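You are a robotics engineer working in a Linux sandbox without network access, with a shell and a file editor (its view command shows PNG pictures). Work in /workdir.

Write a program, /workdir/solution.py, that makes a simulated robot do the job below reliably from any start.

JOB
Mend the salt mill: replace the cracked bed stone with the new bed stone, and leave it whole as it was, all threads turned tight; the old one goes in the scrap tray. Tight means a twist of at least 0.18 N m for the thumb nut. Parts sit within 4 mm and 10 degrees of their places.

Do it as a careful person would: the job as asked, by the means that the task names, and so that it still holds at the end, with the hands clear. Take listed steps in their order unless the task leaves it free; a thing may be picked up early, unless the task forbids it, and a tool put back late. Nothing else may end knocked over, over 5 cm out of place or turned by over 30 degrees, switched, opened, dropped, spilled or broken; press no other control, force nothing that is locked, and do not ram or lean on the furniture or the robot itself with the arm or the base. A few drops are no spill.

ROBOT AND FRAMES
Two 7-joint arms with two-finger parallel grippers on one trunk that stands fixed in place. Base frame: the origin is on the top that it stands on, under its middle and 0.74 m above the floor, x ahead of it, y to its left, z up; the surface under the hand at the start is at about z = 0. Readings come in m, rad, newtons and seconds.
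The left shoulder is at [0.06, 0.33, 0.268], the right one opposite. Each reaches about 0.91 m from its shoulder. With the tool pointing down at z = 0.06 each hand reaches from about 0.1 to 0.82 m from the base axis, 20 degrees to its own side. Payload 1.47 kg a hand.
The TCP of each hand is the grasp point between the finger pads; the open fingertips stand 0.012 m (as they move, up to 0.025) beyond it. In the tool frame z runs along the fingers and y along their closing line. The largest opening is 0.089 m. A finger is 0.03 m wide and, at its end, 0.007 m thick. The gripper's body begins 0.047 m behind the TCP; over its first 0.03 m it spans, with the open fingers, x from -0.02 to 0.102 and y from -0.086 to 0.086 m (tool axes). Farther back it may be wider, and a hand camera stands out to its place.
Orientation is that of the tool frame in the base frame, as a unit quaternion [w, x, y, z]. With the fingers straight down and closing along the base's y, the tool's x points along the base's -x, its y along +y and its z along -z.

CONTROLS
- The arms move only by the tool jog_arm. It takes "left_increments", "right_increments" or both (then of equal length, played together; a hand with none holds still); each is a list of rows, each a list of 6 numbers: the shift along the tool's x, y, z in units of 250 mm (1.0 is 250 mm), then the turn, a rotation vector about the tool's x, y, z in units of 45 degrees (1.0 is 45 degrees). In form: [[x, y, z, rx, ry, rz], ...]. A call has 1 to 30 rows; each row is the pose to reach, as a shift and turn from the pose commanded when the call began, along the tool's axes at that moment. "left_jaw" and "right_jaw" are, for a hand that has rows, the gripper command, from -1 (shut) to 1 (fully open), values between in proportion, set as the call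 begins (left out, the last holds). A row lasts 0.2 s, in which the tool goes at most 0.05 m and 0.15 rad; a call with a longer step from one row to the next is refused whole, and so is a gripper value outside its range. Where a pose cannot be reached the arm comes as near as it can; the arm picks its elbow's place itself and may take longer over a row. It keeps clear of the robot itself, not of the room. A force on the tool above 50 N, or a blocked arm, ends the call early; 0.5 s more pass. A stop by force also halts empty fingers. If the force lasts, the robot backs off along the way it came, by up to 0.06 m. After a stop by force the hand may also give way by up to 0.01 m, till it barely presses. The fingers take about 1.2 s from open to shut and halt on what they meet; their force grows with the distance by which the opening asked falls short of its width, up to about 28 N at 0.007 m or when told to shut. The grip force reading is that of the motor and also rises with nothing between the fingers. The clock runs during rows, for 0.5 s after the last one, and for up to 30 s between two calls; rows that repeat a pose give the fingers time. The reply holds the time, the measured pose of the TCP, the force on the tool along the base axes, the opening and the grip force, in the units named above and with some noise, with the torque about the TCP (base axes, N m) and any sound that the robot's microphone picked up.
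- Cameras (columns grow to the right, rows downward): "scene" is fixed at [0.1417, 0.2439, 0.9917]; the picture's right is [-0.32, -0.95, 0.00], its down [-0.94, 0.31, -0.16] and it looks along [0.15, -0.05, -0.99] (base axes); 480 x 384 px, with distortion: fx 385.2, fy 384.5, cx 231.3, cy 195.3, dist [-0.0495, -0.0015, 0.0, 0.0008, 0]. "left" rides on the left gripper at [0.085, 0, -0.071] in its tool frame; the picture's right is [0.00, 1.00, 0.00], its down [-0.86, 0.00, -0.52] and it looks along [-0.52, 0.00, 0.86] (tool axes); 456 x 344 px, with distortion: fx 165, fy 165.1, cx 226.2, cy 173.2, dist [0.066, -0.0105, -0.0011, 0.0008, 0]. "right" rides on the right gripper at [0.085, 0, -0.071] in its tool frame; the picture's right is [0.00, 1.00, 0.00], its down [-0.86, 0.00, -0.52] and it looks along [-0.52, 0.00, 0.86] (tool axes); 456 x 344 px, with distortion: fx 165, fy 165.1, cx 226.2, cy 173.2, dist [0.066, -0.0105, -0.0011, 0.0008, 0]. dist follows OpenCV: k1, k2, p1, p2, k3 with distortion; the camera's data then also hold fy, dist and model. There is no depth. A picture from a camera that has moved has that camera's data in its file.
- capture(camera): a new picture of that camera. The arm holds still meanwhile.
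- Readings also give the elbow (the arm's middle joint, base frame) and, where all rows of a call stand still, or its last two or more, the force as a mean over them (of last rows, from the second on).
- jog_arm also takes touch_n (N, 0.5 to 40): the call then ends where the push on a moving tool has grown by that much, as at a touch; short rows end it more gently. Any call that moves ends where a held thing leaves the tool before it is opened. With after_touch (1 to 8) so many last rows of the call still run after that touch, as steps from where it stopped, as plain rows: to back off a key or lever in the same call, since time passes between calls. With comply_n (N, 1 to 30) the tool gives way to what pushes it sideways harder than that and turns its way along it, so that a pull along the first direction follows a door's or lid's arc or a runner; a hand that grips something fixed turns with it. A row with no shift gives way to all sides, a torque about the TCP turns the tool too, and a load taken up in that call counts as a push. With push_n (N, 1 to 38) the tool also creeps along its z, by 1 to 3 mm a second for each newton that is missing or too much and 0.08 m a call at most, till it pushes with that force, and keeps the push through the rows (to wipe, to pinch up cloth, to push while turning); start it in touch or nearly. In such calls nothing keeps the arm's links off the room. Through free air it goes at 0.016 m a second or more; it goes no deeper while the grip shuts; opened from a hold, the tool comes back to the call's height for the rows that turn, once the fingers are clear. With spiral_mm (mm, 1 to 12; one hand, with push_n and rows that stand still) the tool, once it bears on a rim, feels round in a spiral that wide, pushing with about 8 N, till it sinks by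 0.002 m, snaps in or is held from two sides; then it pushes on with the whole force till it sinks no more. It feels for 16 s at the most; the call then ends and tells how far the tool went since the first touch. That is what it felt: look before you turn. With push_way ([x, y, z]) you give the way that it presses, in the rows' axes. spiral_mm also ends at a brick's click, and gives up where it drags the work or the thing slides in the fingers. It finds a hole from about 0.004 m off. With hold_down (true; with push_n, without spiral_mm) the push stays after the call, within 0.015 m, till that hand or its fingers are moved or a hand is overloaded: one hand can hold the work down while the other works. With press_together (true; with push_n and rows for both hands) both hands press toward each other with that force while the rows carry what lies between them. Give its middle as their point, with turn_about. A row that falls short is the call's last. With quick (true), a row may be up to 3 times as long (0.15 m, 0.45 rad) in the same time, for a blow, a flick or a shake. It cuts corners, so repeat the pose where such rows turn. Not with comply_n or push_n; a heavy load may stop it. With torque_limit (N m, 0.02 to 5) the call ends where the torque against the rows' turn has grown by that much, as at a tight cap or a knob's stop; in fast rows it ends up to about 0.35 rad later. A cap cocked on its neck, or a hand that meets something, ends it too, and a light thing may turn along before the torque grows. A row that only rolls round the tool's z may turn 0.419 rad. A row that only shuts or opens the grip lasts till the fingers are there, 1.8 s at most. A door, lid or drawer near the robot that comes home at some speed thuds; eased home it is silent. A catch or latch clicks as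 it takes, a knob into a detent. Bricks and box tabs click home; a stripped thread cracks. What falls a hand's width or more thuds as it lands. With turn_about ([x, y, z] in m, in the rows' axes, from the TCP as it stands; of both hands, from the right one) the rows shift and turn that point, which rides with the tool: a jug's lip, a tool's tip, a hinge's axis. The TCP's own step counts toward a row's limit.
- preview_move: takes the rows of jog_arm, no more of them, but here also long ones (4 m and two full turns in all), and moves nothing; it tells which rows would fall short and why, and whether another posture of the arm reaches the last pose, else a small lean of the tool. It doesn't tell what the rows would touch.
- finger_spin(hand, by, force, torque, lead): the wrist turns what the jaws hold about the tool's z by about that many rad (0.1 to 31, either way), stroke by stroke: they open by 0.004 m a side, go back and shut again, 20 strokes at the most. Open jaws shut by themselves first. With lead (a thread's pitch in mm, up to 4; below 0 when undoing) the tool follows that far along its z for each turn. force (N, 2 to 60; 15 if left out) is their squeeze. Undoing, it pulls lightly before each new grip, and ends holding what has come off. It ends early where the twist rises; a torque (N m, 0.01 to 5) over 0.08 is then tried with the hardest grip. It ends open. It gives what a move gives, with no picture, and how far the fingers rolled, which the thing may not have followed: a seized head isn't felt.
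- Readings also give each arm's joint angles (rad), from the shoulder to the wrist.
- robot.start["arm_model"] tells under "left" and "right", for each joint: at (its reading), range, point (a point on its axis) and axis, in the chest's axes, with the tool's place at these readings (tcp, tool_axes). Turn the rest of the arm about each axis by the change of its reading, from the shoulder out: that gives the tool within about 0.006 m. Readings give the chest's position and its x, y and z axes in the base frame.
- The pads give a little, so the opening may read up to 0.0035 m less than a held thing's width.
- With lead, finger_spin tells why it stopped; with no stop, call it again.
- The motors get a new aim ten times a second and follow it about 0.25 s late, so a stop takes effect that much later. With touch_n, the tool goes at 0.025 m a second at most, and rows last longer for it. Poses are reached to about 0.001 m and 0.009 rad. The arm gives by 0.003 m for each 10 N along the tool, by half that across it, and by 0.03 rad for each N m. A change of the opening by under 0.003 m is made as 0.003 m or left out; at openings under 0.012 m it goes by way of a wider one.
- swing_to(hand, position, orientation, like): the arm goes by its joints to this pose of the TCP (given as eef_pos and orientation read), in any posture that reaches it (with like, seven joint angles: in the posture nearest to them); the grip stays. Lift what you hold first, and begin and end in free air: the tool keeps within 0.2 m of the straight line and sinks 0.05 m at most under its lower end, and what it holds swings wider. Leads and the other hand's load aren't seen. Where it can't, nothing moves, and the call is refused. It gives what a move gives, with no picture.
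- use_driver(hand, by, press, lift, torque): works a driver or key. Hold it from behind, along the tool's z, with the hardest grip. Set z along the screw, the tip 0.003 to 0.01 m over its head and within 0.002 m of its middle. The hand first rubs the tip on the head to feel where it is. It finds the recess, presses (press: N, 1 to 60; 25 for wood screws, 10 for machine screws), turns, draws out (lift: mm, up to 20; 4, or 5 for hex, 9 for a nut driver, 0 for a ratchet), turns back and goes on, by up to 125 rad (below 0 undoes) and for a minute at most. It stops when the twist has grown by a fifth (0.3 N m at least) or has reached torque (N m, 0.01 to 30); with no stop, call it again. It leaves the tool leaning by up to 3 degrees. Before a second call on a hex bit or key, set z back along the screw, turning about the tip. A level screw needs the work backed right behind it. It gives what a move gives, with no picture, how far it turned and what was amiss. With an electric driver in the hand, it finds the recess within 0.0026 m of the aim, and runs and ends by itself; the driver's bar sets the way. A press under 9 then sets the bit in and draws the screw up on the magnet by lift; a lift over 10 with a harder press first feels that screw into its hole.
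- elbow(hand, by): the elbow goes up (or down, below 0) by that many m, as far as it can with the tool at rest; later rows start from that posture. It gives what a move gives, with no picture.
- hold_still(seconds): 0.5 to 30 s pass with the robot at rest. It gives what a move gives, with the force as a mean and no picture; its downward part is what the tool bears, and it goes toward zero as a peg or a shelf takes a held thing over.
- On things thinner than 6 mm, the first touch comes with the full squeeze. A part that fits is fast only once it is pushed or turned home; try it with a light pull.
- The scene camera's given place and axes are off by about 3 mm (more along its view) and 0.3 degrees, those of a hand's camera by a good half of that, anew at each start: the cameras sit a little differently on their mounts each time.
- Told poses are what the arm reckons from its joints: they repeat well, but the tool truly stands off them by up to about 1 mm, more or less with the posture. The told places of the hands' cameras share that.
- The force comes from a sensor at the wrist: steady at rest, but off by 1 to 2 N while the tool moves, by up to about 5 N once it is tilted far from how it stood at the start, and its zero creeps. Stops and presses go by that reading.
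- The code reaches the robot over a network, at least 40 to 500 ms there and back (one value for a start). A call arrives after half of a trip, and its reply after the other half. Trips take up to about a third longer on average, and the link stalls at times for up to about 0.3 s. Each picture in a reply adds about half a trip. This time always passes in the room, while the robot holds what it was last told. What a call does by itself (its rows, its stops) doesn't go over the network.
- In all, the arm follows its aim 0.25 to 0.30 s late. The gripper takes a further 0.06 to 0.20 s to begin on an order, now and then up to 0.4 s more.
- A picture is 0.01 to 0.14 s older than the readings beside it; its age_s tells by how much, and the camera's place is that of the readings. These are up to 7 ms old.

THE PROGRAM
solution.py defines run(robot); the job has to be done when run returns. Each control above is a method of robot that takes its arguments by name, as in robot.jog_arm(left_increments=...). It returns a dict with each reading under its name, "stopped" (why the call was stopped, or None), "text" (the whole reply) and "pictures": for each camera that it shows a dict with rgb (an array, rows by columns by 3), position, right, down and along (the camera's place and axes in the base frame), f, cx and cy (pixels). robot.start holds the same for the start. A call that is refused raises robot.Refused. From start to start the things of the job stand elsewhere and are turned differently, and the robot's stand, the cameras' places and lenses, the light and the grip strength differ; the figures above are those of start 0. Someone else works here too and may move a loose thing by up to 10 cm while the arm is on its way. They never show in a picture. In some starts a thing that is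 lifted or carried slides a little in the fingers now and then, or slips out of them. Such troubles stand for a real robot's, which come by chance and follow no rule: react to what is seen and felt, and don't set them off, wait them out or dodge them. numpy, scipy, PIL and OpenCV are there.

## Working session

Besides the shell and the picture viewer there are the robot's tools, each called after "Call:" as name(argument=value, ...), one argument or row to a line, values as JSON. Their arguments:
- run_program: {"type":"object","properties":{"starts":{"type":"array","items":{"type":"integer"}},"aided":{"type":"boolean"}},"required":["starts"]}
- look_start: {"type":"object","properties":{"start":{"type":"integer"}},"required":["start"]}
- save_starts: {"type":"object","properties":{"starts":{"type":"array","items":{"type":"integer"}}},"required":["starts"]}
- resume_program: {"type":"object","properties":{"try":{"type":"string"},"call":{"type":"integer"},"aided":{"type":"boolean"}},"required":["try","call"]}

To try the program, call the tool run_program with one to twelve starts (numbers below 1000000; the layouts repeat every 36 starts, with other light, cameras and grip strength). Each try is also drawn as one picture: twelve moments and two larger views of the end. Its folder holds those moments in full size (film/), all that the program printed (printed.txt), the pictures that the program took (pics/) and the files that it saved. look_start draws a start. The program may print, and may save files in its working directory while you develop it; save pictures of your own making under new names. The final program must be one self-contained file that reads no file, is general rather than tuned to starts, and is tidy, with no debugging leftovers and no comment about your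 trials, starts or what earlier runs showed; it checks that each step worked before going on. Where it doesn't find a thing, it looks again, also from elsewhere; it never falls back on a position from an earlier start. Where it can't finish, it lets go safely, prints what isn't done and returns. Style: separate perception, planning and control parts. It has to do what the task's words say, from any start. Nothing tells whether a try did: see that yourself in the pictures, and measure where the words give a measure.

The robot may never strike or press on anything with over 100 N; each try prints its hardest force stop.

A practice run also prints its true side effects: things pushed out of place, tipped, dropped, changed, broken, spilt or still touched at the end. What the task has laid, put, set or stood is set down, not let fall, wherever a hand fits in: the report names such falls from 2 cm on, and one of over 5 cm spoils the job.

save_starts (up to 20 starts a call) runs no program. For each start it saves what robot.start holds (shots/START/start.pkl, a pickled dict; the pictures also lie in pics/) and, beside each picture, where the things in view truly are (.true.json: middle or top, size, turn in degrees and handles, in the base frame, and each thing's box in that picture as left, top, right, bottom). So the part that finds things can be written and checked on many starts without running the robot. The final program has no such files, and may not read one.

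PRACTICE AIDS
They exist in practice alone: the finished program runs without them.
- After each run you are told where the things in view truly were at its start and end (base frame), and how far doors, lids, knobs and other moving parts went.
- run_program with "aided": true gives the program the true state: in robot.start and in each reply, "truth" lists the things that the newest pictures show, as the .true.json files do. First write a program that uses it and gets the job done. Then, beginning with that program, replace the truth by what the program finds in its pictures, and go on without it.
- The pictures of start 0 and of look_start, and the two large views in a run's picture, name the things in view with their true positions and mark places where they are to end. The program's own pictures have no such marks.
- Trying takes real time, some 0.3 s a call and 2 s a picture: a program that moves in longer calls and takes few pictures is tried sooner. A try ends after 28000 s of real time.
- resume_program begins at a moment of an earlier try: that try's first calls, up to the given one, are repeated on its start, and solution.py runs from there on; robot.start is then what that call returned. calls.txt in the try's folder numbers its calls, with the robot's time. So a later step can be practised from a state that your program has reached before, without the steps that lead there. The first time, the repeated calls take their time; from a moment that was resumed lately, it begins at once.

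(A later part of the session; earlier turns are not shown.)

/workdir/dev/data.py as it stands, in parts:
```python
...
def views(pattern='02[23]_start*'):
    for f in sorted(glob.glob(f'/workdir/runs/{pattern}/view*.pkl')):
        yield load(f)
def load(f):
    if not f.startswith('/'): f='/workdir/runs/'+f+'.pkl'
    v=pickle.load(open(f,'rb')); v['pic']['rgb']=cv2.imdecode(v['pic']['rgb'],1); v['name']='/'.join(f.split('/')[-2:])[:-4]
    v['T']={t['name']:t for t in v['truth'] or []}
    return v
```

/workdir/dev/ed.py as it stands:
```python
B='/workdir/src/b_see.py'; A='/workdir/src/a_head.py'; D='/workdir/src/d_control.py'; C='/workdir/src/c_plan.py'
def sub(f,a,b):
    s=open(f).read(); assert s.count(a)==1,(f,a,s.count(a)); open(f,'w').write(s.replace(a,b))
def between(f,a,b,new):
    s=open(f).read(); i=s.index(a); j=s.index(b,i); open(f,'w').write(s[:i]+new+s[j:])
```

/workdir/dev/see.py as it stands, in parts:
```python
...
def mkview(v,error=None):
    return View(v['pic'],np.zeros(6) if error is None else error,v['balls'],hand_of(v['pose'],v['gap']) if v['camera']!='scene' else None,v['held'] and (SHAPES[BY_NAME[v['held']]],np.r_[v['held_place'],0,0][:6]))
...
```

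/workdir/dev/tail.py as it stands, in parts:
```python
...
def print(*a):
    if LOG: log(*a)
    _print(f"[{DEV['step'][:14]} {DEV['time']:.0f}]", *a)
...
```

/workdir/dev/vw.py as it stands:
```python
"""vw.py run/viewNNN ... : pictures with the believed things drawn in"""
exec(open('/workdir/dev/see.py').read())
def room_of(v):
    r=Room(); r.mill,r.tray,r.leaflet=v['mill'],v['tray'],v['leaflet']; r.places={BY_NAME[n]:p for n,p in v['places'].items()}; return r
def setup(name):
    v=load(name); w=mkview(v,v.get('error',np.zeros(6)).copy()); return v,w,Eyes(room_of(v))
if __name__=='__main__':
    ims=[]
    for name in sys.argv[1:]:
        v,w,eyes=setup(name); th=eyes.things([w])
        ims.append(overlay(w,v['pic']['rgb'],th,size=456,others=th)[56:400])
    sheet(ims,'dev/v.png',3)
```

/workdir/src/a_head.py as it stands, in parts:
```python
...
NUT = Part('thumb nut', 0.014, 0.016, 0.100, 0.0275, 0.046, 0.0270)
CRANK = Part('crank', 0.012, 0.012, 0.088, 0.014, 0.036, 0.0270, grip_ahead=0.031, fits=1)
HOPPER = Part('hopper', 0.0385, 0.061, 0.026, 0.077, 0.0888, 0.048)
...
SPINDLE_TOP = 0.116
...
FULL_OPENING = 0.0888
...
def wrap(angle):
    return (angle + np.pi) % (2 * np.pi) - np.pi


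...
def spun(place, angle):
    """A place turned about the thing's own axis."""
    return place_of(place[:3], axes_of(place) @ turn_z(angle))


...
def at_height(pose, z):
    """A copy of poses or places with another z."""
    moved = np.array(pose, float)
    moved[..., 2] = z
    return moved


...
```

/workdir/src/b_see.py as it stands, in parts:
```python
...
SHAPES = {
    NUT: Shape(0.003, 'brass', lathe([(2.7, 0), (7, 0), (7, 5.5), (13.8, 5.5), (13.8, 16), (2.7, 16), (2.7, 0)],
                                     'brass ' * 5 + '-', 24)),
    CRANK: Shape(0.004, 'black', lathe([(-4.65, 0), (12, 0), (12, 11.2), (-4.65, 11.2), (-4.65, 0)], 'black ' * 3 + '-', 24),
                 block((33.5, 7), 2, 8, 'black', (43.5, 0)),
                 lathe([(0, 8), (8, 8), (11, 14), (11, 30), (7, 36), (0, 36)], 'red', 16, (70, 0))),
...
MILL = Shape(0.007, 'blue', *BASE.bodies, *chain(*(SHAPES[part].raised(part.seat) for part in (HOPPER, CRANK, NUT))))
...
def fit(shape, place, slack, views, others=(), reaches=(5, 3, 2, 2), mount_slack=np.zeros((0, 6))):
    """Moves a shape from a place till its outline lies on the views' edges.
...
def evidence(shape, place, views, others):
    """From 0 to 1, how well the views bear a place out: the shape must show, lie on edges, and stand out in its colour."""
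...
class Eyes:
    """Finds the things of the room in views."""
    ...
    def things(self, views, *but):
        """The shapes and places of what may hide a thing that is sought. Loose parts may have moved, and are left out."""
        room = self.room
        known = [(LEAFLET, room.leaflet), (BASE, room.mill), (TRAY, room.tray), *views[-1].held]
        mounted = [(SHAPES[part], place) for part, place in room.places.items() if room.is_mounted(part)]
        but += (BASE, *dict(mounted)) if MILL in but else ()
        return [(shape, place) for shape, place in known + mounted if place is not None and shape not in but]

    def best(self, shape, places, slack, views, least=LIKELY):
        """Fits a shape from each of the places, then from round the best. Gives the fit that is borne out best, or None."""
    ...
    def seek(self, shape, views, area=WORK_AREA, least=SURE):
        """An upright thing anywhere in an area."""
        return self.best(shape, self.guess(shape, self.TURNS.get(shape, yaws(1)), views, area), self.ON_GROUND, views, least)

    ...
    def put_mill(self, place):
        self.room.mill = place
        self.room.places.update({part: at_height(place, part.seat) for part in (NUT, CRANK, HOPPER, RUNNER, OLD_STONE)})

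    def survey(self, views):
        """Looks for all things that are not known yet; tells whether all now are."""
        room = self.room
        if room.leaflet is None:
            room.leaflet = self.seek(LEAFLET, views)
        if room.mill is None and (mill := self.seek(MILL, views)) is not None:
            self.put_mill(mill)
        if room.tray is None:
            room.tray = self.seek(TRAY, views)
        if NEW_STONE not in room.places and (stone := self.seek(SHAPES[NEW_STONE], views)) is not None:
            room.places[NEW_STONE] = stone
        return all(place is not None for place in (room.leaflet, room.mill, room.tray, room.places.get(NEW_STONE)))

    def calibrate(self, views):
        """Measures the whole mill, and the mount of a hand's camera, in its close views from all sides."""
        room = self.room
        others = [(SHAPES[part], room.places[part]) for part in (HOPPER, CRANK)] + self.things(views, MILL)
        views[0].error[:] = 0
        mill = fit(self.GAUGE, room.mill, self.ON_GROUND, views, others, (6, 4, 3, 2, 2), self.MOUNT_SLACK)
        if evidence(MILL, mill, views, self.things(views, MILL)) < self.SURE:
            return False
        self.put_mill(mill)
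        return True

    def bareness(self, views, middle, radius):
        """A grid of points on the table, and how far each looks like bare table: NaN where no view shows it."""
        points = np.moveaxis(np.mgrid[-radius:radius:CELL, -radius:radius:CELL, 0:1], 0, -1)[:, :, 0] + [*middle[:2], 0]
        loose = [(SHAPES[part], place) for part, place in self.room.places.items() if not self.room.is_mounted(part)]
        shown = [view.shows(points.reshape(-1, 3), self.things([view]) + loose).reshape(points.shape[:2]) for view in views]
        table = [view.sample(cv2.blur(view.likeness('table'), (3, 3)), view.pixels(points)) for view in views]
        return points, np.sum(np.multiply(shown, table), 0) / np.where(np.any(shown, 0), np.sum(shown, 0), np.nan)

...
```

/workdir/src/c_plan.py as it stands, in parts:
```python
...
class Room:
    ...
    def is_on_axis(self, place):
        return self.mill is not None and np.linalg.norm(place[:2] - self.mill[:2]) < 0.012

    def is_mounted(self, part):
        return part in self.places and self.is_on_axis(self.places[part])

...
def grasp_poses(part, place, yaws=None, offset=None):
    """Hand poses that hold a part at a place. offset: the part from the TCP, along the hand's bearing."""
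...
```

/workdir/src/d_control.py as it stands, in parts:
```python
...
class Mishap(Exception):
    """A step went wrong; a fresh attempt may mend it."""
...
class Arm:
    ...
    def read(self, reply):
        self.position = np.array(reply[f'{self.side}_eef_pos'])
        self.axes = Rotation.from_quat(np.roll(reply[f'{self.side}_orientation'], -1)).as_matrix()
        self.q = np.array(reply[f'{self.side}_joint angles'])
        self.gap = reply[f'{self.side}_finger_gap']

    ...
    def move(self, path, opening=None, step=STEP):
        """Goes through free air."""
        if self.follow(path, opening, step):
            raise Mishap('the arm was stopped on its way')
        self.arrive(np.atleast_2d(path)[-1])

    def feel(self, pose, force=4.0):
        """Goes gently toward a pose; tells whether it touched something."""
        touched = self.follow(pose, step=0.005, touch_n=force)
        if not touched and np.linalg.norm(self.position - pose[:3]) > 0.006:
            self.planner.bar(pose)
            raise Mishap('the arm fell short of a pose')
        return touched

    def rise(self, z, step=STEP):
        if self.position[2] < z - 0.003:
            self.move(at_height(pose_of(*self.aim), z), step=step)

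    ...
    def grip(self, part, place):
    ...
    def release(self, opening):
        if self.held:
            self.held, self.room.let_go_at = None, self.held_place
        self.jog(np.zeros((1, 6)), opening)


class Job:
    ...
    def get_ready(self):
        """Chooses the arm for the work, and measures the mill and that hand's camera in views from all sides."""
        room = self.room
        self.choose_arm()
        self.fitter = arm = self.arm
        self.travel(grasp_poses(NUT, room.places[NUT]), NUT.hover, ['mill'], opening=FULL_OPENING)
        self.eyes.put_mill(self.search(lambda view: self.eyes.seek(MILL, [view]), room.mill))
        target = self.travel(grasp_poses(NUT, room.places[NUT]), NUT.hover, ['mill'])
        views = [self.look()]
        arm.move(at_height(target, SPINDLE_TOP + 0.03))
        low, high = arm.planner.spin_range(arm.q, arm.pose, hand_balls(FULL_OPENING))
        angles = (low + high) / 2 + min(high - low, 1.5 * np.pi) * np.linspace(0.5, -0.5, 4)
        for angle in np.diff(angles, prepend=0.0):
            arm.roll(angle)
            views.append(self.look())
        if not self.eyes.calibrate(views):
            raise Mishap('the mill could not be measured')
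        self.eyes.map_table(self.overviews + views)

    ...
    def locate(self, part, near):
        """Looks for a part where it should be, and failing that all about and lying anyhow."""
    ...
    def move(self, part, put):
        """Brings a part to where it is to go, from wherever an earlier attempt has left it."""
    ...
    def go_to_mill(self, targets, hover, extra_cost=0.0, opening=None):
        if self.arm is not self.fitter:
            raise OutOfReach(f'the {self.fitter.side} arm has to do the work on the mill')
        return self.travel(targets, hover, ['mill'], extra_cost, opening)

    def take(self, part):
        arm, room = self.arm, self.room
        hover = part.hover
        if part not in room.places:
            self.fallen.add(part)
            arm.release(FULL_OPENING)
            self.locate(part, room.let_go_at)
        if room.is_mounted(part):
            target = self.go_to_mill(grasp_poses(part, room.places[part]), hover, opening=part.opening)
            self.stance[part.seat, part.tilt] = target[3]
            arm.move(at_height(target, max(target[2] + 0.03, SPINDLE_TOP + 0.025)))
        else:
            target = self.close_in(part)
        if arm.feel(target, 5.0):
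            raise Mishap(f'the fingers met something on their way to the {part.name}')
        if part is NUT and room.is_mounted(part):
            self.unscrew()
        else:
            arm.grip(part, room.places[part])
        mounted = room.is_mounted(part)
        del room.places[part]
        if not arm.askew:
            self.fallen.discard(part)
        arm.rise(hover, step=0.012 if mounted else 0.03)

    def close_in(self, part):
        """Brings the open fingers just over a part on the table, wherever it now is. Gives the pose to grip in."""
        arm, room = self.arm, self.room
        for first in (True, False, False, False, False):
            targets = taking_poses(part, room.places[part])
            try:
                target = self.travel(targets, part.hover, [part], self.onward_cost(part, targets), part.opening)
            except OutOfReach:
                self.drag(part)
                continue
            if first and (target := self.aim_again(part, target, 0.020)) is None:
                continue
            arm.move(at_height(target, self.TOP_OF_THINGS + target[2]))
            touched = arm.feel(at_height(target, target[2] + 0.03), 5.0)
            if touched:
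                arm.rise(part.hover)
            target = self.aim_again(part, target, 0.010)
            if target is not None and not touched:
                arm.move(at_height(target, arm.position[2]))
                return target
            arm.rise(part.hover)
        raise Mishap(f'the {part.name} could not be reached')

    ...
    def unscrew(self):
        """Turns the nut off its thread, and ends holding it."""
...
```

View /workdir/dev/v.png

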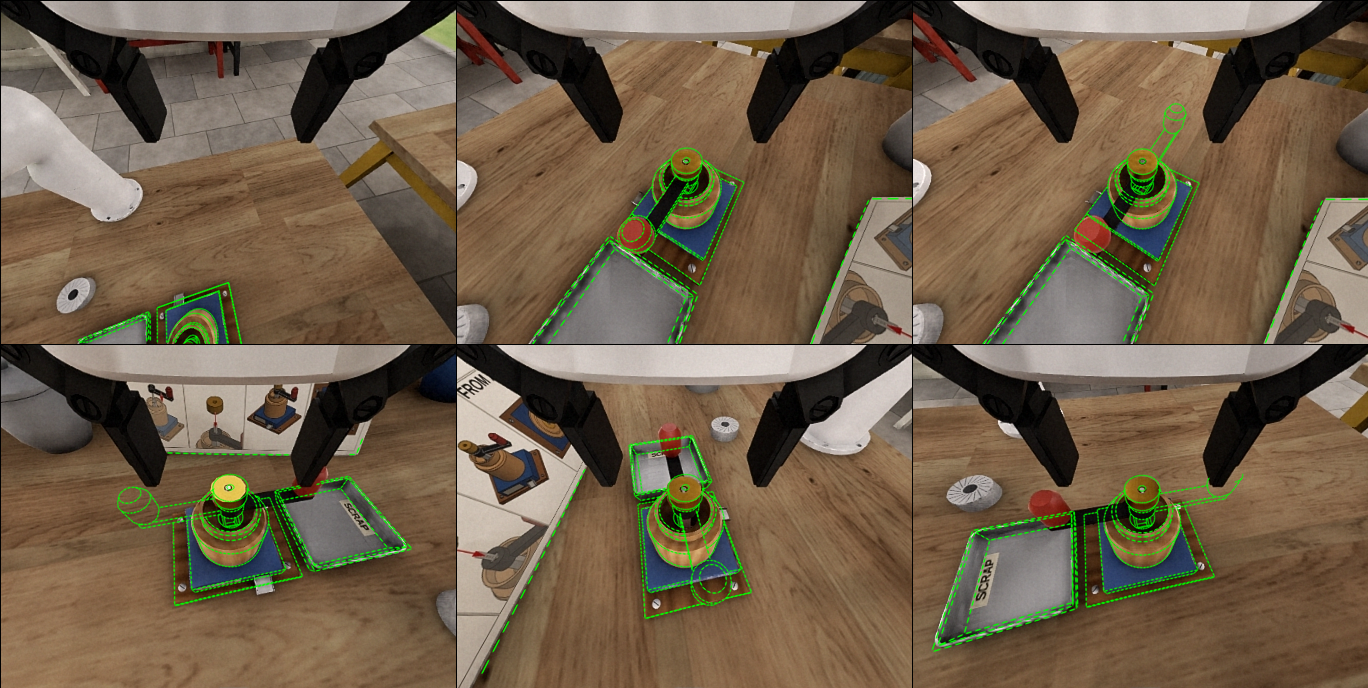

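```bash
cd /workdir; export OMP_NUM_THREADS=1 OPENBLAS_NUM_THREADS=1; python3 - <<'E'
exec(open('/workdir/dev/ed.py').read())
sub(B,"""    def survey(self, views):""",'''    def find_mill(self, views, place=None):
        """The whole mill. Only its plate and its crank tell which way it faces, so each quarter turn is tried."""
        place = self.seek(MILL, views) if place is None else place
        quarters = [] if place is None else [spun(place, k * np.pi / 2) for k in range(4)]
        return self.best(MILL, quarters, self.ON_GROUND, views, self.SURE)

    def survey(self, views):''')
sub(B,"(mill := self.seek(MILL, views))","(mill := self.find_mill(views))")
between(B,"        room = self.room\n        others = [(SHAPES[part], room.places[part]) for part in (HOPPER, CRANK)]","    def bareness(",'''        views[0].error[:] = 0
        mill, others = self.find_mill(views, self.room.mill), self.things(views, MILL)
        if mill is None:
            return False
        above = [(SHAPES[part], at_height(mill, part.seat)) for part in (CRANK, HOPPER)]
        self.put_mill(fit(self.GAUGE, mill, self.ON_GROUND, views, above + others, (6, 4, 3, 2, 2), self.MOUNT_SLACK))
        return evidence(*above[0], views, self.things(views, SHAPES[CRANK])) > self.LIKELY

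''')
sub(D,"lambda view: self.eyes.seek(MILL, [view]), room.mill","lambda view: self.eyes.find_mill([view]), room.mill")
between(D,"    def take(self, part):","    def close_in(",'''    def take(self, part):
        """Lifts a part from wherever it is."""
        arm, room = self.arm, self.room
        if part not in room.places or part in self.fallen and room.is_mounted(part):
            self.fallen.add(part)
            arm.release(FULL_OPENING)
            self.locate(part, room.places.get(part, room.let_go_at))
        try:
            self.take_hold(part)
        except Mishap:
            self.fallen.add(part)
            raise
        if not arm.askew:
            self.fallen.discard(part)
        arm.rise(part.hover, step=0.012 if room.is_on_axis(room.places.pop(part)) else 0.03)

    def take_hold(self, part):
        arm, room = self.arm, self.room
        if room.is_mounted(part):
            target = self.go_to_mill(grasp_poses(part, room.places[part]), part.hover, opening=part.opening)
            self.stance[part.seat, part.tilt] = target[3]
            arm.move(at_height(target, max(target[2] + 0.03, SPINDLE_TOP + 0.025)))
        else:
            target = self.close_in(part)
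        if arm.feel(target, 5.0):
            raise Mishap(f'the fingers met something on their way to the {part.name}')
        if part is NUT and room.is_mounted(part):
            self.unscrew()
        else:
            arm.grip(part, room.places[part])

''')
E
cat > dev/t17.py <<'E'
"""calibrate regression"""
exec(open('/workdir/dev/vw.py').read().split("if __name__")[0])
for run in sys.argv[1:]:
    V=[load(f.split('runs/')[1][:-4]) for f in sorted(glob.glob(f'/workdir/{run}/view00*.pkl')+glob.glob(f'/workdir/{run}/view01*.pkl'))]; C=[v for v in V if 'get_ready' in v['caller']]
    eyes=Eyes(room_of(C[-1])); err=np.zeros(6); W=[mkview(v,err) for v in C]; t0=time.time()
    m=eyes.find_mill(W[:1]); ok=eyes.calibrate(W[-5:]); M=eyes.room.mill; cr=evidence(SHAPES[CRANK],at_height(M,CRANK.seat),W[-5:],eyes.things(W,SHAPES[CRANK])); wrong=evidence(SHAPES[CRANK],spun(at_height(M,CRANK.seat),np.pi),W[-5:],eyes.things(W,SHAPES[CRANK]))
    print(run,None if m is None else np.degrees(wrap(m[3])).round(),ok,(M[:2]*1000).round(1),np.degrees(wrap(M[3])).round(1),'crank %.2f wrong %.2f %.1fs'%(cr,wrong,time.time()-t0))
E
python3 dev/t17.py runs/03[05]_* runs/03[6-9]_*; for r in runs/035_* runs/038_*; do grep "'torque_limit': 0.28" $r/log.txt | sed -E 's/.*(Tz=[-0-9.]*).*/\1/' | tr '\n' ' '; done; grep -h "'torque_limit': 0.28" runs/035_start104/log.txt | cut -c1-420
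```

```text
runs/030_start100 -45.0 True [134.1  63.4] -44.9 crank 0.78 wrong 0.02 2.4s
runs/030_start101 -90.0 True [239.4 250.3] -89.9 crank 0.71 wrong 0.02 2.2s
runs/030_start102 -90.0 True [339.3 300.6] -90.0 crank 0.75 wrong 0.01 2.5s
runs/030_start103 90.0 True [ 110.5 -100.2] 89.9 crank 0.77 wrong 0.03 2.3s
runs/035_start104 -90.0 True [239.9 250.2] -90.0 crank 0.78 wrong 0.02 2.1s
runs/035_start105 -89.0 True [340.  348.6] -89.9 crank 0.77 wrong 0.03 2.3s
runs/036_start1 90.0 True [110.3 -99.8] 90.0 crank 0.78 wrong 0.04 2.5s
runs/036_start2 -90.0 True [341.2 350. ] -89.9 crank 0.70 wrong 0.01 2.4s
runs/037_start2 -90.0 True [341.1 350. ] -90.0 crank 0.69 wrong 0.00 2.5s
runs/037_start3 -90.0 True [240.1 250.9] -89.8 crank 0.78 wrong 0.03 2.1s
runs/037_start5 -90.0 True [339.6 249.6] -90.0 crank 0.73 wrong 0.01 2.1s
runs/037_start6 -90.0 False [338.4 251. ] -90.0 crank 0.45 wrong 0.01 2.3s
runs/038_start5 None True [339.5 249.5] -90.1 crank 0.73 wrong 0.01 1.9s
runs/038_start7 -90.0 True [289.2 250.1] -90.0 crank 0.77 wrong 0.03 2.2s
runs/039_start10 None True [417.1 219.3] -134.9 crank 0.68 wrong 0.01 2.3s
runs/039_start11 -45.0 True [134.3  63.7] -45.0 crank 0.74 wrong 0.02 2.2s
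runs/039_start13 -90.0 True [289.9 299.7] -89.9 crank 0.74 wrong 0.02 2.0s
runs/039_start8 -135.0 True [417.3 220. ] -135.0 crank 0.73 wrong 0.01 2.0s
Tz=-0.03 Tz=-0.09 Tz=-0.05 Tz=-0.1 Tz=-0.1 Tz=-0.08 Tz=-0.1 Tz=-0.12    469.1 jog_arm r n=28 {'torque_limit': 0.28} p=[0.2405, 0.2503, 0.1273] yaw=-125 F=[-0.9, -1.2, 0.7] Tz=-0.03 g=0.0273 q=[1.0, 0.6, 0.3, 1.6, -0.2, 1.0, 0.4] row 18 (right hand): the torque grew by the amount asked
   475.1 jog_arm r n=28 {'torque_limit': 0.28} p=[0.2402, 0.2503, 0.1272] yaw=-98 F=[-1.2, -0.9, 0.5] Tz=-0.09 g=0.0276 q=[1.0, 0.6, 0.4, 1.6, -0.3, 1.0, -0.0] row 2 (right hand): the torque grew by the amount asked
```

```bash
cd /workdir && wc -l src/*.py && cat src/a_head.py src/b_see.py
```

```text
  145 src/a_head.py
  573 src/b_see.py
  435 src/c_plan.py
  686 src/d_control.py
 1839 total
"""Mend the salt mill: strip it, scrap the cracked bed stone, fit the new one and rebuild it.

Lengths are in metres and angles in radians, in the robot's base frame.
A *place* is (x, y, z, yaw, pitch, roll): the middle of a thing's underside, and how it is turned.
A *pose* of a hand is (x, y, z, yaw, tilt): its TCP, the bearing that its camera looks along,
and how far it leans away from the camera's side.
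"""
from collections import namedtuple
from contextlib import suppress
from dataclasses import dataclass
from functools import partial
from itertools import chain, islice, product
from operator import itemgetter

import cv2
import numpy as np
from scipy.linalg import block_diag
from scipy.spatial.transform import Rotation

# =============================================================================================
# The things of the job, and geometry that all parts share
# =============================================================================================


@dataclass(frozen=True)
class Part:
    """A loose part of the mill, and how the fingers take it."""
    name: str
    radius: float        # of its round body
    height: float
    seat: float          # height of its underside on the mill
    width: float         # between the pads
    opening: float       # of the fingers on their way to it
    grip_up: float       # TCP over its underside
    grip_ahead: float = 0.0
    tilt: float = 0.0    # bed stones lie too deep for an upright hand: its palm would meet the spindle
    fits: int = 0        # in how many turns it goes on the spindle; 0 for any

    @property
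    def hover(self):
        """The TCP's height where ways begin and end: the part clears the spindle, and a stretched arm still reaches."""
        return min(0.14 + self.grip_up, 0.176)

    @property
    def footprint(self):
        """The radius of table that it takes up round its middle."""
        return 0.05 if self is CRANK else self.radius

    @property
    def barrel(self):
        """The middle and the radius of a round piece that it can be taken by however it lies."""
        if self is CRANK:
            return np.array([KNOB_REACH, 0.0, 0.022]), KNOB_RADIUS
        return np.array([0.0, 0.0, {NUT: 0.0107, HOPPER: 0.025}.get(self, self.height / 2)]), self.radius

    @property
    def balls(self):
        """Balls (x, y, z, radius) in its own frame that stand for it while it is carried."""
        return [(0.0, 0.0, self.radius, self.radius)] + [(KNOB_REACH, 0.0, 0.019, 0.018)] * (self is CRANK)


NUT = Part('thumb nut', 0.014, 0.016, 0.100, 0.0275, 0.046, 0.0270)
CRANK = Part('crank', 0.012, 0.012, 0.088, 0.014, 0.036, 0.0270, grip_ahead=0.031, fits=1)
HOPPER = Part('hopper', 0.0385, 0.061, 0.026, 0.077, 0.0888, 0.048)
RUNNER = Part('runner stone', 0.0275, 0.020, 0.046, 0.055, 0.072, 0.027, fits=4)
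OLD_STONE = Part('cracked bed stone', 0.028, 0.020, 0.026, 0.056, 0.072, 0.0343, 0.005, np.radians(35))
NEW_STONE = Part('new bed stone', 0.028, 0.020, 0.026, 0.056, 0.072, 0.0343, 0.005, np.radians(35))

SPINDLE_TOP = 0.116
THREAD_LENGTH, PITCH = 0.006, 0.001
KNOB_REACH, KNOB_RADIUS, KNOB_TOP = 0.070, 0.011, 0.036     # from the underside of the crank's hub
BASE_HALF, BASE_TOP = 0.052, 0.026
PLATE_HALF, PLATE_TOP = (0.075, 0.060), 0.006
TRAY_HALF, TRAY_RIM, TRAY_FLOOR = 0.060, 0.020, 0.004
LEAFLET_HALF, LEAFLET_HIGH, LEAFLET_LEAN, LEAFLET_DEEP = 0.21, 0.265, 0.148, 0.193
FURROWS = 18               # on a bed stone's top
FULL_OPENING = 0.0888
CLUTTER_TOP = 0.125        # crocks and other things that are no part of the job stay under this height
CELL = 0.006               # of maps of the table
MOST_TILT = 1.22           # of a hand that stands a part on the table
LEVEL = 0.12               # a part that leans by less counts as upright


def wrap(angle):
    return (angle + np.pi) % (2 * np.pi) - np.pi


def turn_z(angle):
    """Rotation matrices about the vertical."""
    c, s = np.cos(angle), np.sin(angle)
    o = np.zeros_like(c)
    return np.stack([c, -s, o, s, c, o, o, o, o + 1], -1).reshape(np.shape(c) + (3, 3))


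def axes_of(place):
    return Rotation.from_euler('ZYX', place[..., 3:]).as_matrix()


def place_of(position, axes):
    return np.r_[position, Rotation.from_matrix(axes).as_euler('ZYX')]


def spun(place, angle):
    """A place turned about the thing's own axis."""
    return place_of(place[:3], axes_of(place) @ turn_z(angle))


def placed(points, place):
    """Where a thing's own points are when it stands at a place, or at each of many."""
    return points @ np.swapaxes(axes_of(place), -1, -2) + place[..., None, :3]


def lean_of(place):
    """The angle between a thing's own up and the vertical."""
    return np.arccos(np.cos(place[4]) * np.cos(place[5]))


def attitude(pose):
    """The tool's axes, as columns, for hand poses."""
    pose = np.asarray(pose, float)
    c, s = np.cos(pose[..., 4]), np.sin(pose[..., 4])
    o = np.zeros_like(c)
    lean = np.stack([-c, o, -s, o, o + 1, o, s, o, -c], -1).reshape(np.shape(c) + (3, 3))
    return turn_z(pose[..., 3]) @ lean


def pose_of(position, axes):
    """The hand pose for a TCP and the tool's axes."""
    yaw = np.arctan2(-axes[0, 1], axes[1, 1])
    fingers = axes[:, 2] @ turn_z(yaw)
    return np.r_[position, yaw, np.arctan2(-fingers[0], -fingers[2])]


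def at_height(pose, z):
    """A copy of poses or places with another z."""
    moved = np.array(pose, float)
    moved[..., 2] = z
    return moved


def fingertip(gap):
    """How far the fingertips stand beyond the TCP: the fingers swing on links."""
    return np.sqrt(0.055 ** 2 - (gap / 2 - 0.0089) ** 2) - 0.030


# =============================================================================================
# Perception: models of the things, and where they stand in the pictures
# =============================================================================================

# Tones are (warm, rosy, light), on scales that shade hardly changes. Each colour is a tone and
# its spread, reckoned from the table's tone in the same picture, which takes out any cast.
TONE_AXES = np.float32([[0.6, 0.8, 1 / 3], [0.2, -1.4, 1 / 3], [-0.8, 0.6, 1 / 3]])
OAK = 0.5, 0.03
COLOURS = {
    'table': ((0.0, 0.0, -0.1), (0.06, 0.04, 0.5)),
    'beech': ((0.26, -0.01, 0.0), (0.09, 0.04, 0.6)),
    'walnut': ((0.22, 0.04, -0.65), (0.12, 0.04, 0.4)),
    'black': ((-0.25, 0.04, -1.9), (0.3, 0.1, 0.4)),
    'blue': ((-1.15, 0.08, -0.45), (0.3, 0.08, 0.5)),
    'brass': ((0.85, -0.45, -0.1), (0.22, 0.17, 0.8)),
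    'red': ((0.5, 0.85, -0.45), (0.25, 0.22, 0.6)),
    'pink': ((-0.07, 0.27, 0.4), (0.1, 0.07, 0.5)),
    'white': ((-0.5, -0.01, 0.5), (0.11, 0.05, 0.6)),
}


def lathe(profile, colours, sides=32, at=(0.0, 0.0)):
    """Rings of corners along a profile of (radius, z) in mm that runs outward below and inward on top, and their colours.

    A radius below 0 is the half width of a square; a colour of '-' is not known.
    """
    angles = (np.arange(sides) + 0.5 * (sides == 4)) * 2 * np.pi / sides
    circle = np.column_stack([np.cos(angles), np.sin(angles)])
    square = -circle / np.abs(circle).max(1, keepdims=True)
    rings = [np.c_[at + (square if np.min(size) < 0 else circle) * size, np.full(sides, z)] for size, z in profile]
    return np.array(rings) / 1000, np.resize(colours.split(), len(rings) - 1)


def block(half, bottom, top, colours, at=(0.0, 0.0)):
    return lathe([(0, bottom), (-np.array(half), bottom), (-np.array(half), top), (0, top)], colours, 4, at)


def loft(rings, colours):
    """A closed body through rings of corners."""
    rings = np.array(rings, float)
    first, last = np.broadcast_to(rings[[0, -1]].mean(1, keepdims=True), rings[[0, -1]].shape)
    return np.array([first, *rings, last]), np.resize(colours.split(), len(rings) + 1)


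class Shape:
    """A thing's surface: flat facets of one colour each, marks along their edges, and specks spread over them."""

    def __init__(self, spacing, main_colour, *bodies):
        self.spacing, self.main_colour, self.bodies = spacing, main_colour, bodies
        corners, colours, edges = [], [], []
        for rings, paints in bodies:
            after = np.roll(rings, -1, 1)
            facet = sum(map(len, corners)) + np.arange(rings[1:, :, 0].size).reshape(len(rings) - 1, -1)
            corners.append(np.stack([rings[:-1], after[:-1], after[1:], rings[1:]], 2).reshape(-1, 4, 3))
            colours += list(np.repeat(paints, rings.shape[1]))
            first = 0 if np.allclose(rings[0], rings[-1]) else 1
            for edge in ((rings[:-1], rings[1:], facet, np.roll(facet, 1, 1)),
                         (rings[first:-1], after[first:-1], facet[first:], np.roll(facet, 1, 0)[first:])):
                edges += zip(*(chain(*column) for column in edge))
        self.corners, colours = np.concatenate(corners), np.array(colours)
        self.middle = (self.corners.min((0, 1)) + self.corners.max((0, 1))) / 2
        normals = np.cross(self.corners[:, 2] - self.corners[:, 0], self.corners[:, 3] - self.corners[:, 1])
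        areas = np.linalg.norm(normals, axis=1)
        self.normals = normals / areas[:, None]
        self.depths = np.sum(self.corners[:, 0] * self.normals, 1)

        marks = [(start + (end - start) * (k + 0.5) / count, (end - start) / count, (one, other))
                 for start, end, one, other in edges
                 for count in [int(np.ceil(np.linalg.norm(end - start) / spacing))] for k in range(count)]
        self.marks, self.runs, self.beside = map(np.array, zip(*marks))
        self.creased = np.prod(self.normals[self.beside], 1).sum(1) < 0.86

        chance = np.random.default_rng(0)
        self.specks = {}           # for each colour: points that lie in the open, and their facets
        for colour in sorted(set(colours) - {'-'}):
            shares = areas * (colours == colour)
            facets = chance.choice(len(areas), 200, p=shares / shares.sum())
            points = np.einsum('nk,nki->ni', chance.dirichlet([0.8] * 4, len(facets)), self.corners[facets])
            eyes = points + self.normals[facets] + [0, 0, 2.0 * (colour == 'black')]
            bare = (k for k in range(len(facets)) if not self.hides(np.zeros(6), eyes[k], points[k, None])[0])
            bare = list(islice(bare, 60 if colour == main_colour else 24))
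            self.specks[colour] = points[bare], facets[bare]
        one, other = self.normals[self.beside.T]
        halo, sight = self.marks + 2 * spacing * (one + other), one - other        # points just off its silhouettes
        rim = chance.permutation(np.flatnonzero(self.creased & np.all(colours[self.beside] == main_colour, 1)))
        rim = (k for k in rim if not self.hides(np.zeros(6), halo[k] + sight[k], halo[k, None] - sight[k])[0])
        rim = list(islice(rim, 80 * (main_colour != 'table')))
        self.halo = halo[rim], self.beside[rim]

    def raised(self, z):
        return [(rings + [0, 0, z], colours) for rings, colours in self.bodies]

    def facing(self, places, eye, facets=slice(None)):
        own_eye = np.einsum('...i,...ij->...j', eye - places[..., :3], axes_of(places))
        return np.tensordot(own_eye, self.normals[facets], (-1, -1)) > self.depths[facets]

    def hides(self, place, eye, points):
        """Whether it stands between the eye and each of the points."""
        front, axes = self.facing(place, eye), axes_of(place)
        rays, corners = (points - eye) @ axes, self.corners[front] - (eye - place[:3]) @ axes
        rays *= 1 - 0.001 / np.linalg.norm(rays, axis=1, keepdims=True)
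        hit = rays @ self.normals[front].T < np.sum(corners[:, 0] * self.normals[front], 1)
        for side in np.cross(corners, np.roll(corners, -1, 1)).transpose(1, 2, 0):
            hit &= rays @ side <= 0
        return hit.any(1)


def bed_stone(colour, hole):
    return Shape(0.004, colour, lathe([(8.5, 0), (28, 0), (28, 20), (8.5, 20), (8.5, 0)], f'{colour} ' * 3 + hole))


def leaflet():
    """Its printed face, known by its white border and by the bare table in front of it."""
    profile = [(0, 0), (0, 0.001), (LEAFLET_HIGH, LEAFLET_LEAN + 0.001), (LEAFLET_HIGH, LEAFLET_LEAN)]
    shape = Shape(0.015, 'white', loft([[(x, y, z) for z, x in profile] for y in (LEAFLET_HALF, -LEAFLET_HALF)], 'white'))
    front = np.full(len(shape.marks), shape.normals[:, 0].argmin())
    border = np.flatnonzero(np.any(shape.beside == front[:, None], 1))
    inset = np.resize([0.97, 0.92, 0.8], len(border))[:, None]
    apron = np.column_stack([np.resize([-0.008, -0.018, -0.03], 30), np.linspace(-1, 1, 30) * LEAFLET_HALF, np.zeros(30)])
    shape.specks = {'white': (shape.middle + inset * (shape.marks[border] - shape.middle), front[border]), 'table': (apron, front[:30])}
    shape.halo = shape.middle + (2.05 - inset) * (shape.marks[border] - shape.middle), shape.beside[border]
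    return shape


SHAPES = {
    NUT: Shape(0.003, 'brass', lathe([(2.7, 0), (7, 0), (7, 5.5), (13.8, 5.5), (13.8, 16), (2.7, 16), (2.7, 0)],
                                     'brass ' * 5 + '-', 24)),
    CRANK: Shape(0.004, 'black', lathe([(-4.65, 0), (12, 0), (12, 11.2), (-4.65, 11.2), (-4.65, 0)], 'black ' * 3 + '-', 24),
                 block((33.5, 7), 2, 8, 'black', (43.5, 0)),
                 lathe([(0, 8), (8, 8), (11, 14), (11, 30), (7, 36), (0, 36)], 'red', 16, (70, 0))),
    HOPPER: Shape(0.007, 'beech', lathe([(34.5, 0), (38.5, 0), (38.5, 44.7), (28.1, 50.2), (28.2, 61), (24.5, 61),
                                         (12.5, 44.6), (34.5, 42), (34.5, 0)], 'beech ' * 6 + '- -')),
    RUNNER: Shape(0.004, 'pink', lathe([(-7.3, 0), (27.4, 0.5), (27.6, 18.7), (-8.3, 20), (-6, 17), (-6, 1.5), (-7.3, 0)],
                                       'pink ' * 4 + '- -')),
    OLD_STONE: bed_stone('table', 'black'),
    NEW_STONE: bed_stone('white', '-'),
}
BASE = Shape(0.005, 'blue', block((75, 60), 0, 6, '- walnut -'), block((52, 52), 6, 25, '- blue blue'))
MILL = Shape(0.007, 'blue', *BASE.bodies, *chain(*(SHAPES[part].raised(part.seat) for part in (HOPPER, CRANK, NUT))))
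TRAY = Shape(0.008, 'white', lathe([(0, 0), (-55, 0), (-60, 20), (-56.7, 20), (-51, 4), (0, 4)], 'white', 4))
LEAFLET = leaflet()


def fingers(gap):
    """Both fingers and the palm, in the tool's frame."""
    half, tip = gap / 2, fingertip(gap)
    levels = [(-0.056, 0.004, 0.050, 0.02), (tip - 0.048, half + 0.002, half + 0.028, 0.016),
              (tip - 0.032, half, half + 0.015, 0.016), (tip + 0.001, half, half + 0.008, 0.016)]
    finger = np.array([[(x, inner, z), (x, outer, z), (-x, outer, z), (-x, inner, z)] for z, inner, outer, x in levels])
    return Shape(1.0, '-', loft(finger, '-'), loft(finger * [-1, -1, 1], '-'), block((28, 70), -120, -47, '-'))


Edges = namedtuple('Edges', 'marks pixels normals offsets lengths strengths')


class View:
    """A picture, the camera that took it, and what of the robot stands in its way."""
< truncated lines 309-482 >


def guesses(shape, places, views, others, count=4):
    """Yields the few places, each near one of those given, where the views most resemble a shape."""
    masks = [view.mask(others) for view in views]

    def scores(places):
        return np.concatenate([sum(view.resemblance(shape, some, mask) for view, mask in zip(views, masks))
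                               for some in np.array_split(places, len(places) // 2000 + 1)])

    def middles(places):
        return placed(shape.middle[None], places)[:, 0]
    chance, merit = np.random.default_rng(0), scores(places) if len(places) else np.zeros(1)
    for _ in range(count):
        if merit.max() <= 0:
            return
        best = places[merit.argmax(), None]
        merit[np.linalg.norm(middles(places) - middles(best), axis=1) < 4 * shape.spacing] = 0
        for shift, turn, quarters in ((1.0, 0.2, 4), (0.6, 0.1, 1), (0.3, 0.05, 1)):
            trials = np.tile(best, (300, 1))
            trials[1:, 3] += chance.normal(0, turn, 299) + chance.integers(quarters, size=299) * np.pi / 2
            trials[:, :3] += middles(best) - middles(trials)
            trials[1:, :2] += chance.normal(0, shift * shape.spacing, (299, 2))
            best = trials[scores(trials).argmax(), None]
        yield best[0]


def spread(shape, middle, radius, views, turns):
    """Places on the table round a middle, in each of the turns, where some view shows the shape's colour."""
    step = 1.6 * shape.spacing
    offsets = np.moveaxis(np.mgrid[-radius:radius:step, -radius:radius:step, 0:1], 0, -1)[:, :, 0]
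    points = offsets + [*middle[:2], shape.specks[shape.main_colour][0][:, 2].mean()]
    colour = np.max([view.sample(view.likeness(shape.main_colour), view.pixels(points)) for view in views], 0)
    points = points[(cv2.blur(colour, (7, 7)) > 0.12) & (np.linalg.norm(offsets, axis=2) < radius)]
    return np.vstack([np.c_[points[:, :2], np.zeros((len(points), 4))] + resting(shape, turn) for turn in turns])


def resting(shape, turn):
    """The place of a shape that lies on the table so turned, with its middle over the origin."""
    place = np.r_[0.0, 0.0, 0.0, turn]
    place[:3] -= *placed(shape.middle[None], place)[0, :2], placed(shape.corners[:, 0], place)[:, 2].min()
    return place


def yaws(count, symmetry=1, roll=0.0):
    return [(yaw, 0.0, roll) for yaw in np.arange(count) * 2 * np.pi / count / symmetry]


class Eyes:
    """Finds the things of the room in views."""
    LIKELY, SURE = 0.5, 0.62       # evidence
    ON_GROUND = np.diag([0.008, 0.008, 0, 0.1, 0, 0])
    ON_SPINDLE = np.diag([0.0005, 0.0005, 0.004, 0.1, 0, 0])
    ANYHOW = np.diag([0.005, 0.005, 0.005, 0.15, 0.15, 0.15])
    MOUNT_SLACK = np.diag([0.002] * 3 + [0.004] * 3)
    WORK_AREA = np.array([0.2, 0.0]), 0.75
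    GAUGE = Shape(0.004, 'blue', *BASE.bodies, *SHAPES[NUT].raised(NUT.seat))      # what has no play on the mill
    TURNS = {LEAFLET: yaws(30), MILL: yaws(4, 4), TRAY: yaws(3, 4), SHAPES[CRANK]: yaws(18)}

    def __init__(self, room):
        self.room = room
        self.errors = {camera: np.zeros(6) for camera in ('scene', 'left', 'right')}

    def things(self, views, *but):
        """The shapes and places of what may hide a thing that is sought. Loose parts may have moved, and are left out."""
        room = self.room
        known = [(LEAFLET, room.leaflet), (BASE, room.mill), (TRAY, room.tray), *views[-1].held]
        mounted = [(SHAPES[part], place) for part, place in room.places.items() if room.is_mounted(part)]
        but += (BASE, *dict(mounted)) if MILL in but else ()
        return [(shape, place) for shape, place in known + mounted if place is not None and shape not in but]

    def best(self, shape, places, slack, views, least=LIKELY):
        """Fits a shape from each of the places, then from round the best. Gives the fit that is borne out best, or None."""
        others, nudges = self.things(views, shape), slack[slack.any(1)] / 2
        for _ in range(2):
            fits = [fit(shape, place, slack, views, others) for place in places]
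            merits = [evidence(shape, place, views, others) for place in fits]
            if max(merits, default=0) < least / 2:
                return None
            best = fits[np.argmax(merits)]
            places = [best, *(best + nudges), *(best - nudges)]
        return best if max(merits) > least else None

    def guess(self, shape, turns, views, area):
        places = spread(shape, *area, views, turns)
        if shape in SHAPES.values():
            places[:, 2] += self.room.ground(placed(shape.middle[None], places)[:, 0])
        return guesses(shape, places, views, [thing for thing in self.things(views, shape) if thing[0] not in (BASE, TRAY)], 6)

    def seek(self, shape, views, area=WORK_AREA, least=SURE):
        """An upright thing anywhere in an area."""
        return self.best(shape, self.guess(shape, self.TURNS.get(shape, yaws(1)), views, area), self.ON_GROUND, views, least)

    def follow(self, shape, views, expected):
        """An upright thing where it is expected, or else as far from there as someone may have moved it."""
        place = self.best(shape, [expected], self.ON_GROUND, views, self.SURE)
        return self.seek(shape, views, (expected, 0.16), self.LIKELY) if place is None else place

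    # ---- the room ---------------------------------------------------------------------------

    def put_mill(self, place):
        self.room.mill = place
        self.room.places.update({part: at_height(place, part.seat) for part in (NUT, CRANK, HOPPER, RUNNER, OLD_STONE)})

    def find_mill(self, views, place=None):
        """The whole mill. Only its plate and its crank tell which way it faces, so each quarter turn is tried."""
        place = self.seek(MILL, views) if place is None else place
        quarters = [] if place is None else [spun(place, k * np.pi / 2) for k in range(4)]
        return self.best(MILL, quarters, self.ON_GROUND, views, self.SURE)

    def survey(self, views):
        """Looks for all things that are not known yet; tells whether all now are."""
        room = self.room
        if room.leaflet is None:
            room.leaflet = self.seek(LEAFLET, views)
        if room.mill is None and (mill := self.find_mill(views)) is not None:
            self.put_mill(mill)
        if room.tray is None:
            room.tray = self.seek(TRAY, views)
        if NEW_STONE not in room.places and (stone := self.seek(SHAPES[NEW_STONE], views)) is not None:
            room.places[NEW_STONE] = stone
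        return all(place is not None for place in (room.leaflet, room.mill, room.tray, room.places.get(NEW_STONE)))

    def calibrate(self, views):
        """Measures the whole mill, and the mount of a hand's camera, in its close views from all sides."""
        views[0].error[:] = 0
        mill, others = self.find_mill(views, self.room.mill), self.things(views, MILL)
        if mill is None:
            return False
        above = [(SHAPES[part], at_height(mill, part.seat)) for part in (CRANK, HOPPER)]
        self.put_mill(fit(self.GAUGE, mill, self.ON_GROUND, views, above + others, (6, 4, 3, 2, 2), self.MOUNT_SLACK))
        return evidence(*above[0], views, self.things(views, SHAPES[CRANK])) > self.LIKELY

    def bareness(self, views, middle, radius):
        """A grid of points on the table, and how far each looks like bare table: NaN where no view shows it."""
        points = np.moveaxis(np.mgrid[-radius:radius:CELL, -radius:radius:CELL, 0:1], 0, -1)[:, :, 0] + [*middle[:2], 0]
        loose = [(SHAPES[part], place) for part, place in self.room.places.items() if not self.room.is_mounted(part)]
        shown = [view.shows(points.reshape(-1, 3), self.things([view]) + loose).reshape(points.shape[:2]) for view in views]
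        table = [view.sample(cv2.blur(view.likeness('table'), (3, 3)), view.pixels(points)) for view in views]
        return points, np.sum(np.multiply(shown, table), 0) / np.where(np.any(shown, 0), np.sum(shown, 0), np.nan)

    def map_table(self, views):
        """Notes for a grid about the mill how far each point lies from all that is neither bare table nor a known thing."""
        points, bareness = self.bareness(views, self.room.mill, 0.7)
        known = distance_to(self.room.solids(), np.insert(points, 3, 0.0, axis=2)).min(2) < 0.025
        bare = cv2.medianBlur(np.uint8(known | (bareness > 0.25)), 5)
        points[..., 2] = CELL * cv2.distanceTransform(np.pad(bare, 1), cv2.DIST_L2, 5)[1:-1, 1:-1]
        self.room.table = points

    def is_bare(self, view, middle, radius):
        points, bareness = self.bareness([view], middle, radius + 0.012)
        covered = cv2.medianBlur(np.uint8(bareness < 0.12), 5)
        return not np.any(covered[np.linalg.norm(points[..., :2] - middle[:2], axis=2) < radius])

    # ---- parts ------------------------------------------------------------------------------

    def find(self, part, view, expected):
        """An upright part, on the spindle or on the ground."""
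        if self.room.is_on_axis(expected):
            return self.best(SHAPES[part], [np.r_[self.room.mill[:2], expected[2:4], 0, 0]], self.ON_SPINDLE, [view])
        place = self.follow(SHAPES[part], [view], np.r_[expected[:2], self.room.ground(expected[:3]), expected[3], 0, 0])
        return None if place is None else self.turned(part, place, view, expected[3])

    def find_fallen(self, part, view, near, radius=0.16):
        """A part that may lie anyhow: back on the spindle, on any of its sides, or leaning on something."""
        shape, mill, views = SHAPES[part], self.room.mill, [view]
        others = self.things(views, shape)
        turns = near[3] + np.arange(36 if part is CRANK else 1) * np.pi / 18
        hung = [np.r_[mill[:2], z, yaw, 0, 0] for z in np.arange(part.seat, SPINDLE_TOP - 0.008, 0.008) for yaw in turns]
        found = [self.best(shape, hung, self.ON_SPINDLE, views, 0.3)]
        turns = [turn for roll in ([0, 1, -1] if part is CRANK else [0, 1, 2])
                 for turn in yaws(24 if part is CRANK or roll == 1 else 1, roll=roll * np.pi / 2)]
        middles = []
        for guess in self.guess(shape, turns[::3] + turns[-1:], views, (near, radius)):
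            middle = placed(shape.middle[None], guess)[0]
            if len(middles) < 3 and all(np.linalg.norm(middle - other) > part.footprint for other in middles):
                middles.append(middle)
                found.append(self.best(shape, self.lying(shape, turns, view, middle), self.ON_GROUND, views, 0.3))
        found = [(evidence(shape, place, views, others), place) for place in found if place is not None]
        for _, rest in found[:]:
            place = self.best(shape, [rest], self.ANYHOW, views)
            if place is not None and axes_of(place)[:, 2] @ axes_of(rest)[:, 2] < np.cos(LEVEL):
                found.append((evidence(shape, place, views, others) - 0.08, place))
        merit, place = max(found, key=itemgetter(0), default=(0, None))
        return self.turned(part, self.way_up(part, place, view, near), view, near[3]) if merit > self.LIKELY else None

    def lying(self, shape, turns, view, middle):
        """Yields, for each of the turns, about where a shape would lie near a middle."""
        others = self.things([view], shape)
        mask = view.mask([thing for thing in others if thing[0] not in (BASE, TRAY)])
        offsets = np.mgrid[-3:4, -3:4, :1, :1, :1, :1].reshape(6, -1).T * shape.spacing * 0.7
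        for turn in turns:
            places = resting(shape, turn) + np.r_[middle[:2], self.room.ground(middle), 0, 0, 0] + offsets
            yield fit(shape, places[view.resemblance(shape, places, mask).argmax()], self.ON_GROUND, [view], others, (9, 7))

    def way_up(self, part, place, view, expected):
        """The stones and the nut have much the same outline either way up: the face that shows decides, if one does."""
        up, sight = axes_of(place)[:, 2], view.eye - place[:3]
        if part in (CRANK, HOPPER) or part is NUT and abs(up[2]) < 0.9:
            return place
        flipped = place_of(place[:3] + part.height * up, axes_of(place) * [1, -1, -1])
        places = place, fit(SHAPES[part], flipped, 0.005 * np.eye(6)[:2], [view], self.things([view], SHAPES[part]), (8, 5, 3, 2))
        if part is OLD_STONE or abs(up @ sight) < 0.4 * np.linalg.norm(sight) or self.room.is_on_axis(place):
            return max(places, key=lambda place: axes_of(place)[:, 2] @ (axes_of(expected)[:, 2] + [0, 0, 2]))
        return max(places, key=lambda place: self.face_merit(part, place, view) + 2.5 * np.cos(lean_of(place)))

    def face_merit(self, part, place, view):
        """How far the face that shows looks as it would at a place: the new stone's furrows, or the edges round a hole."""
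        shape, others = SHAPES[part], self.things([view], SHAPES[part])
        if part is NEW_STONE:
            ring = placed(turn_z(np.arange(128) * np.pi / 64) @ [0.02, 0.0, part.height], place)
            ripple = abs(np.fft.rfft(view.sample(view.tones, view.pixels(ring))[:, 2])[FURROWS]) / 64
            return 400 * (ripple - 0.03) * (axes_of(place)[:, 2] @ (view.eye - place[:3]) > 0)
        place = fit(shape, self.turned(part, place, view, place[3]), 0.004 * np.eye(6)[:3], [view], others)
        edges = view.edges(shape, place, 3, others)
        if edges is None:
            return 0.0
        inner = np.linalg.norm(edges.marks[:, :2], axis=1) < 0.7 * part.radius
        return (edges.strengths * np.exp(-0.5 * edges.offsets ** 2) - 0.2) @ (edges.lengths * inner)

    def turned(self, part, place, view, yaw):
        """A round part that stands upright is taken to have kept its yaw, as far as the runner's square hole allows."""
        if part is not CRANK and lean_of(place) < LEVEL:
            place = spun(place, yaw - place[3])
        if part is not RUNNER:
            return place
        turns, others = np.arange(12) * np.pi / 24, self.things([view], SHAPES[part])
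        merits = [evidence(SHAPES[part], spun(place, turn), [view], others) for turn in turns]
        return spun(place, np.angle(merits @ np.exp(4j * turns)) / 4)

    def find_held(self, part, view, expected, yaw):
        """A part in the fingers. They centre it between them; otherwise it may have slid and tipped."""
        shape, (ahead, across, _) = SHAPES[part], turn_z(yaw).T
        pitch = np.cos(yaw - expected[3]), -np.sin(yaw - expected[3])
        slack = block_diag([0.003 * ahead, 0.0006 * across, [0, 0, 0.003]], [[0.02 * bool(part.fits)]], [0.1 * np.array(pitch)])
        others = self.things([view], shape)
        place = fit(shape, expected, slack, [view], others, (10, 7, 4, 3))
        if lean_of(place) < LEVEL:
            place = fit(shape, np.r_[place[:4], 0, 0], slack[:-1] / 2, [view], others, (3, 2, 2))
        return self.turned(part, place, view, place[3]) if evidence(shape, place, [view], others) > 0.4 else None
```

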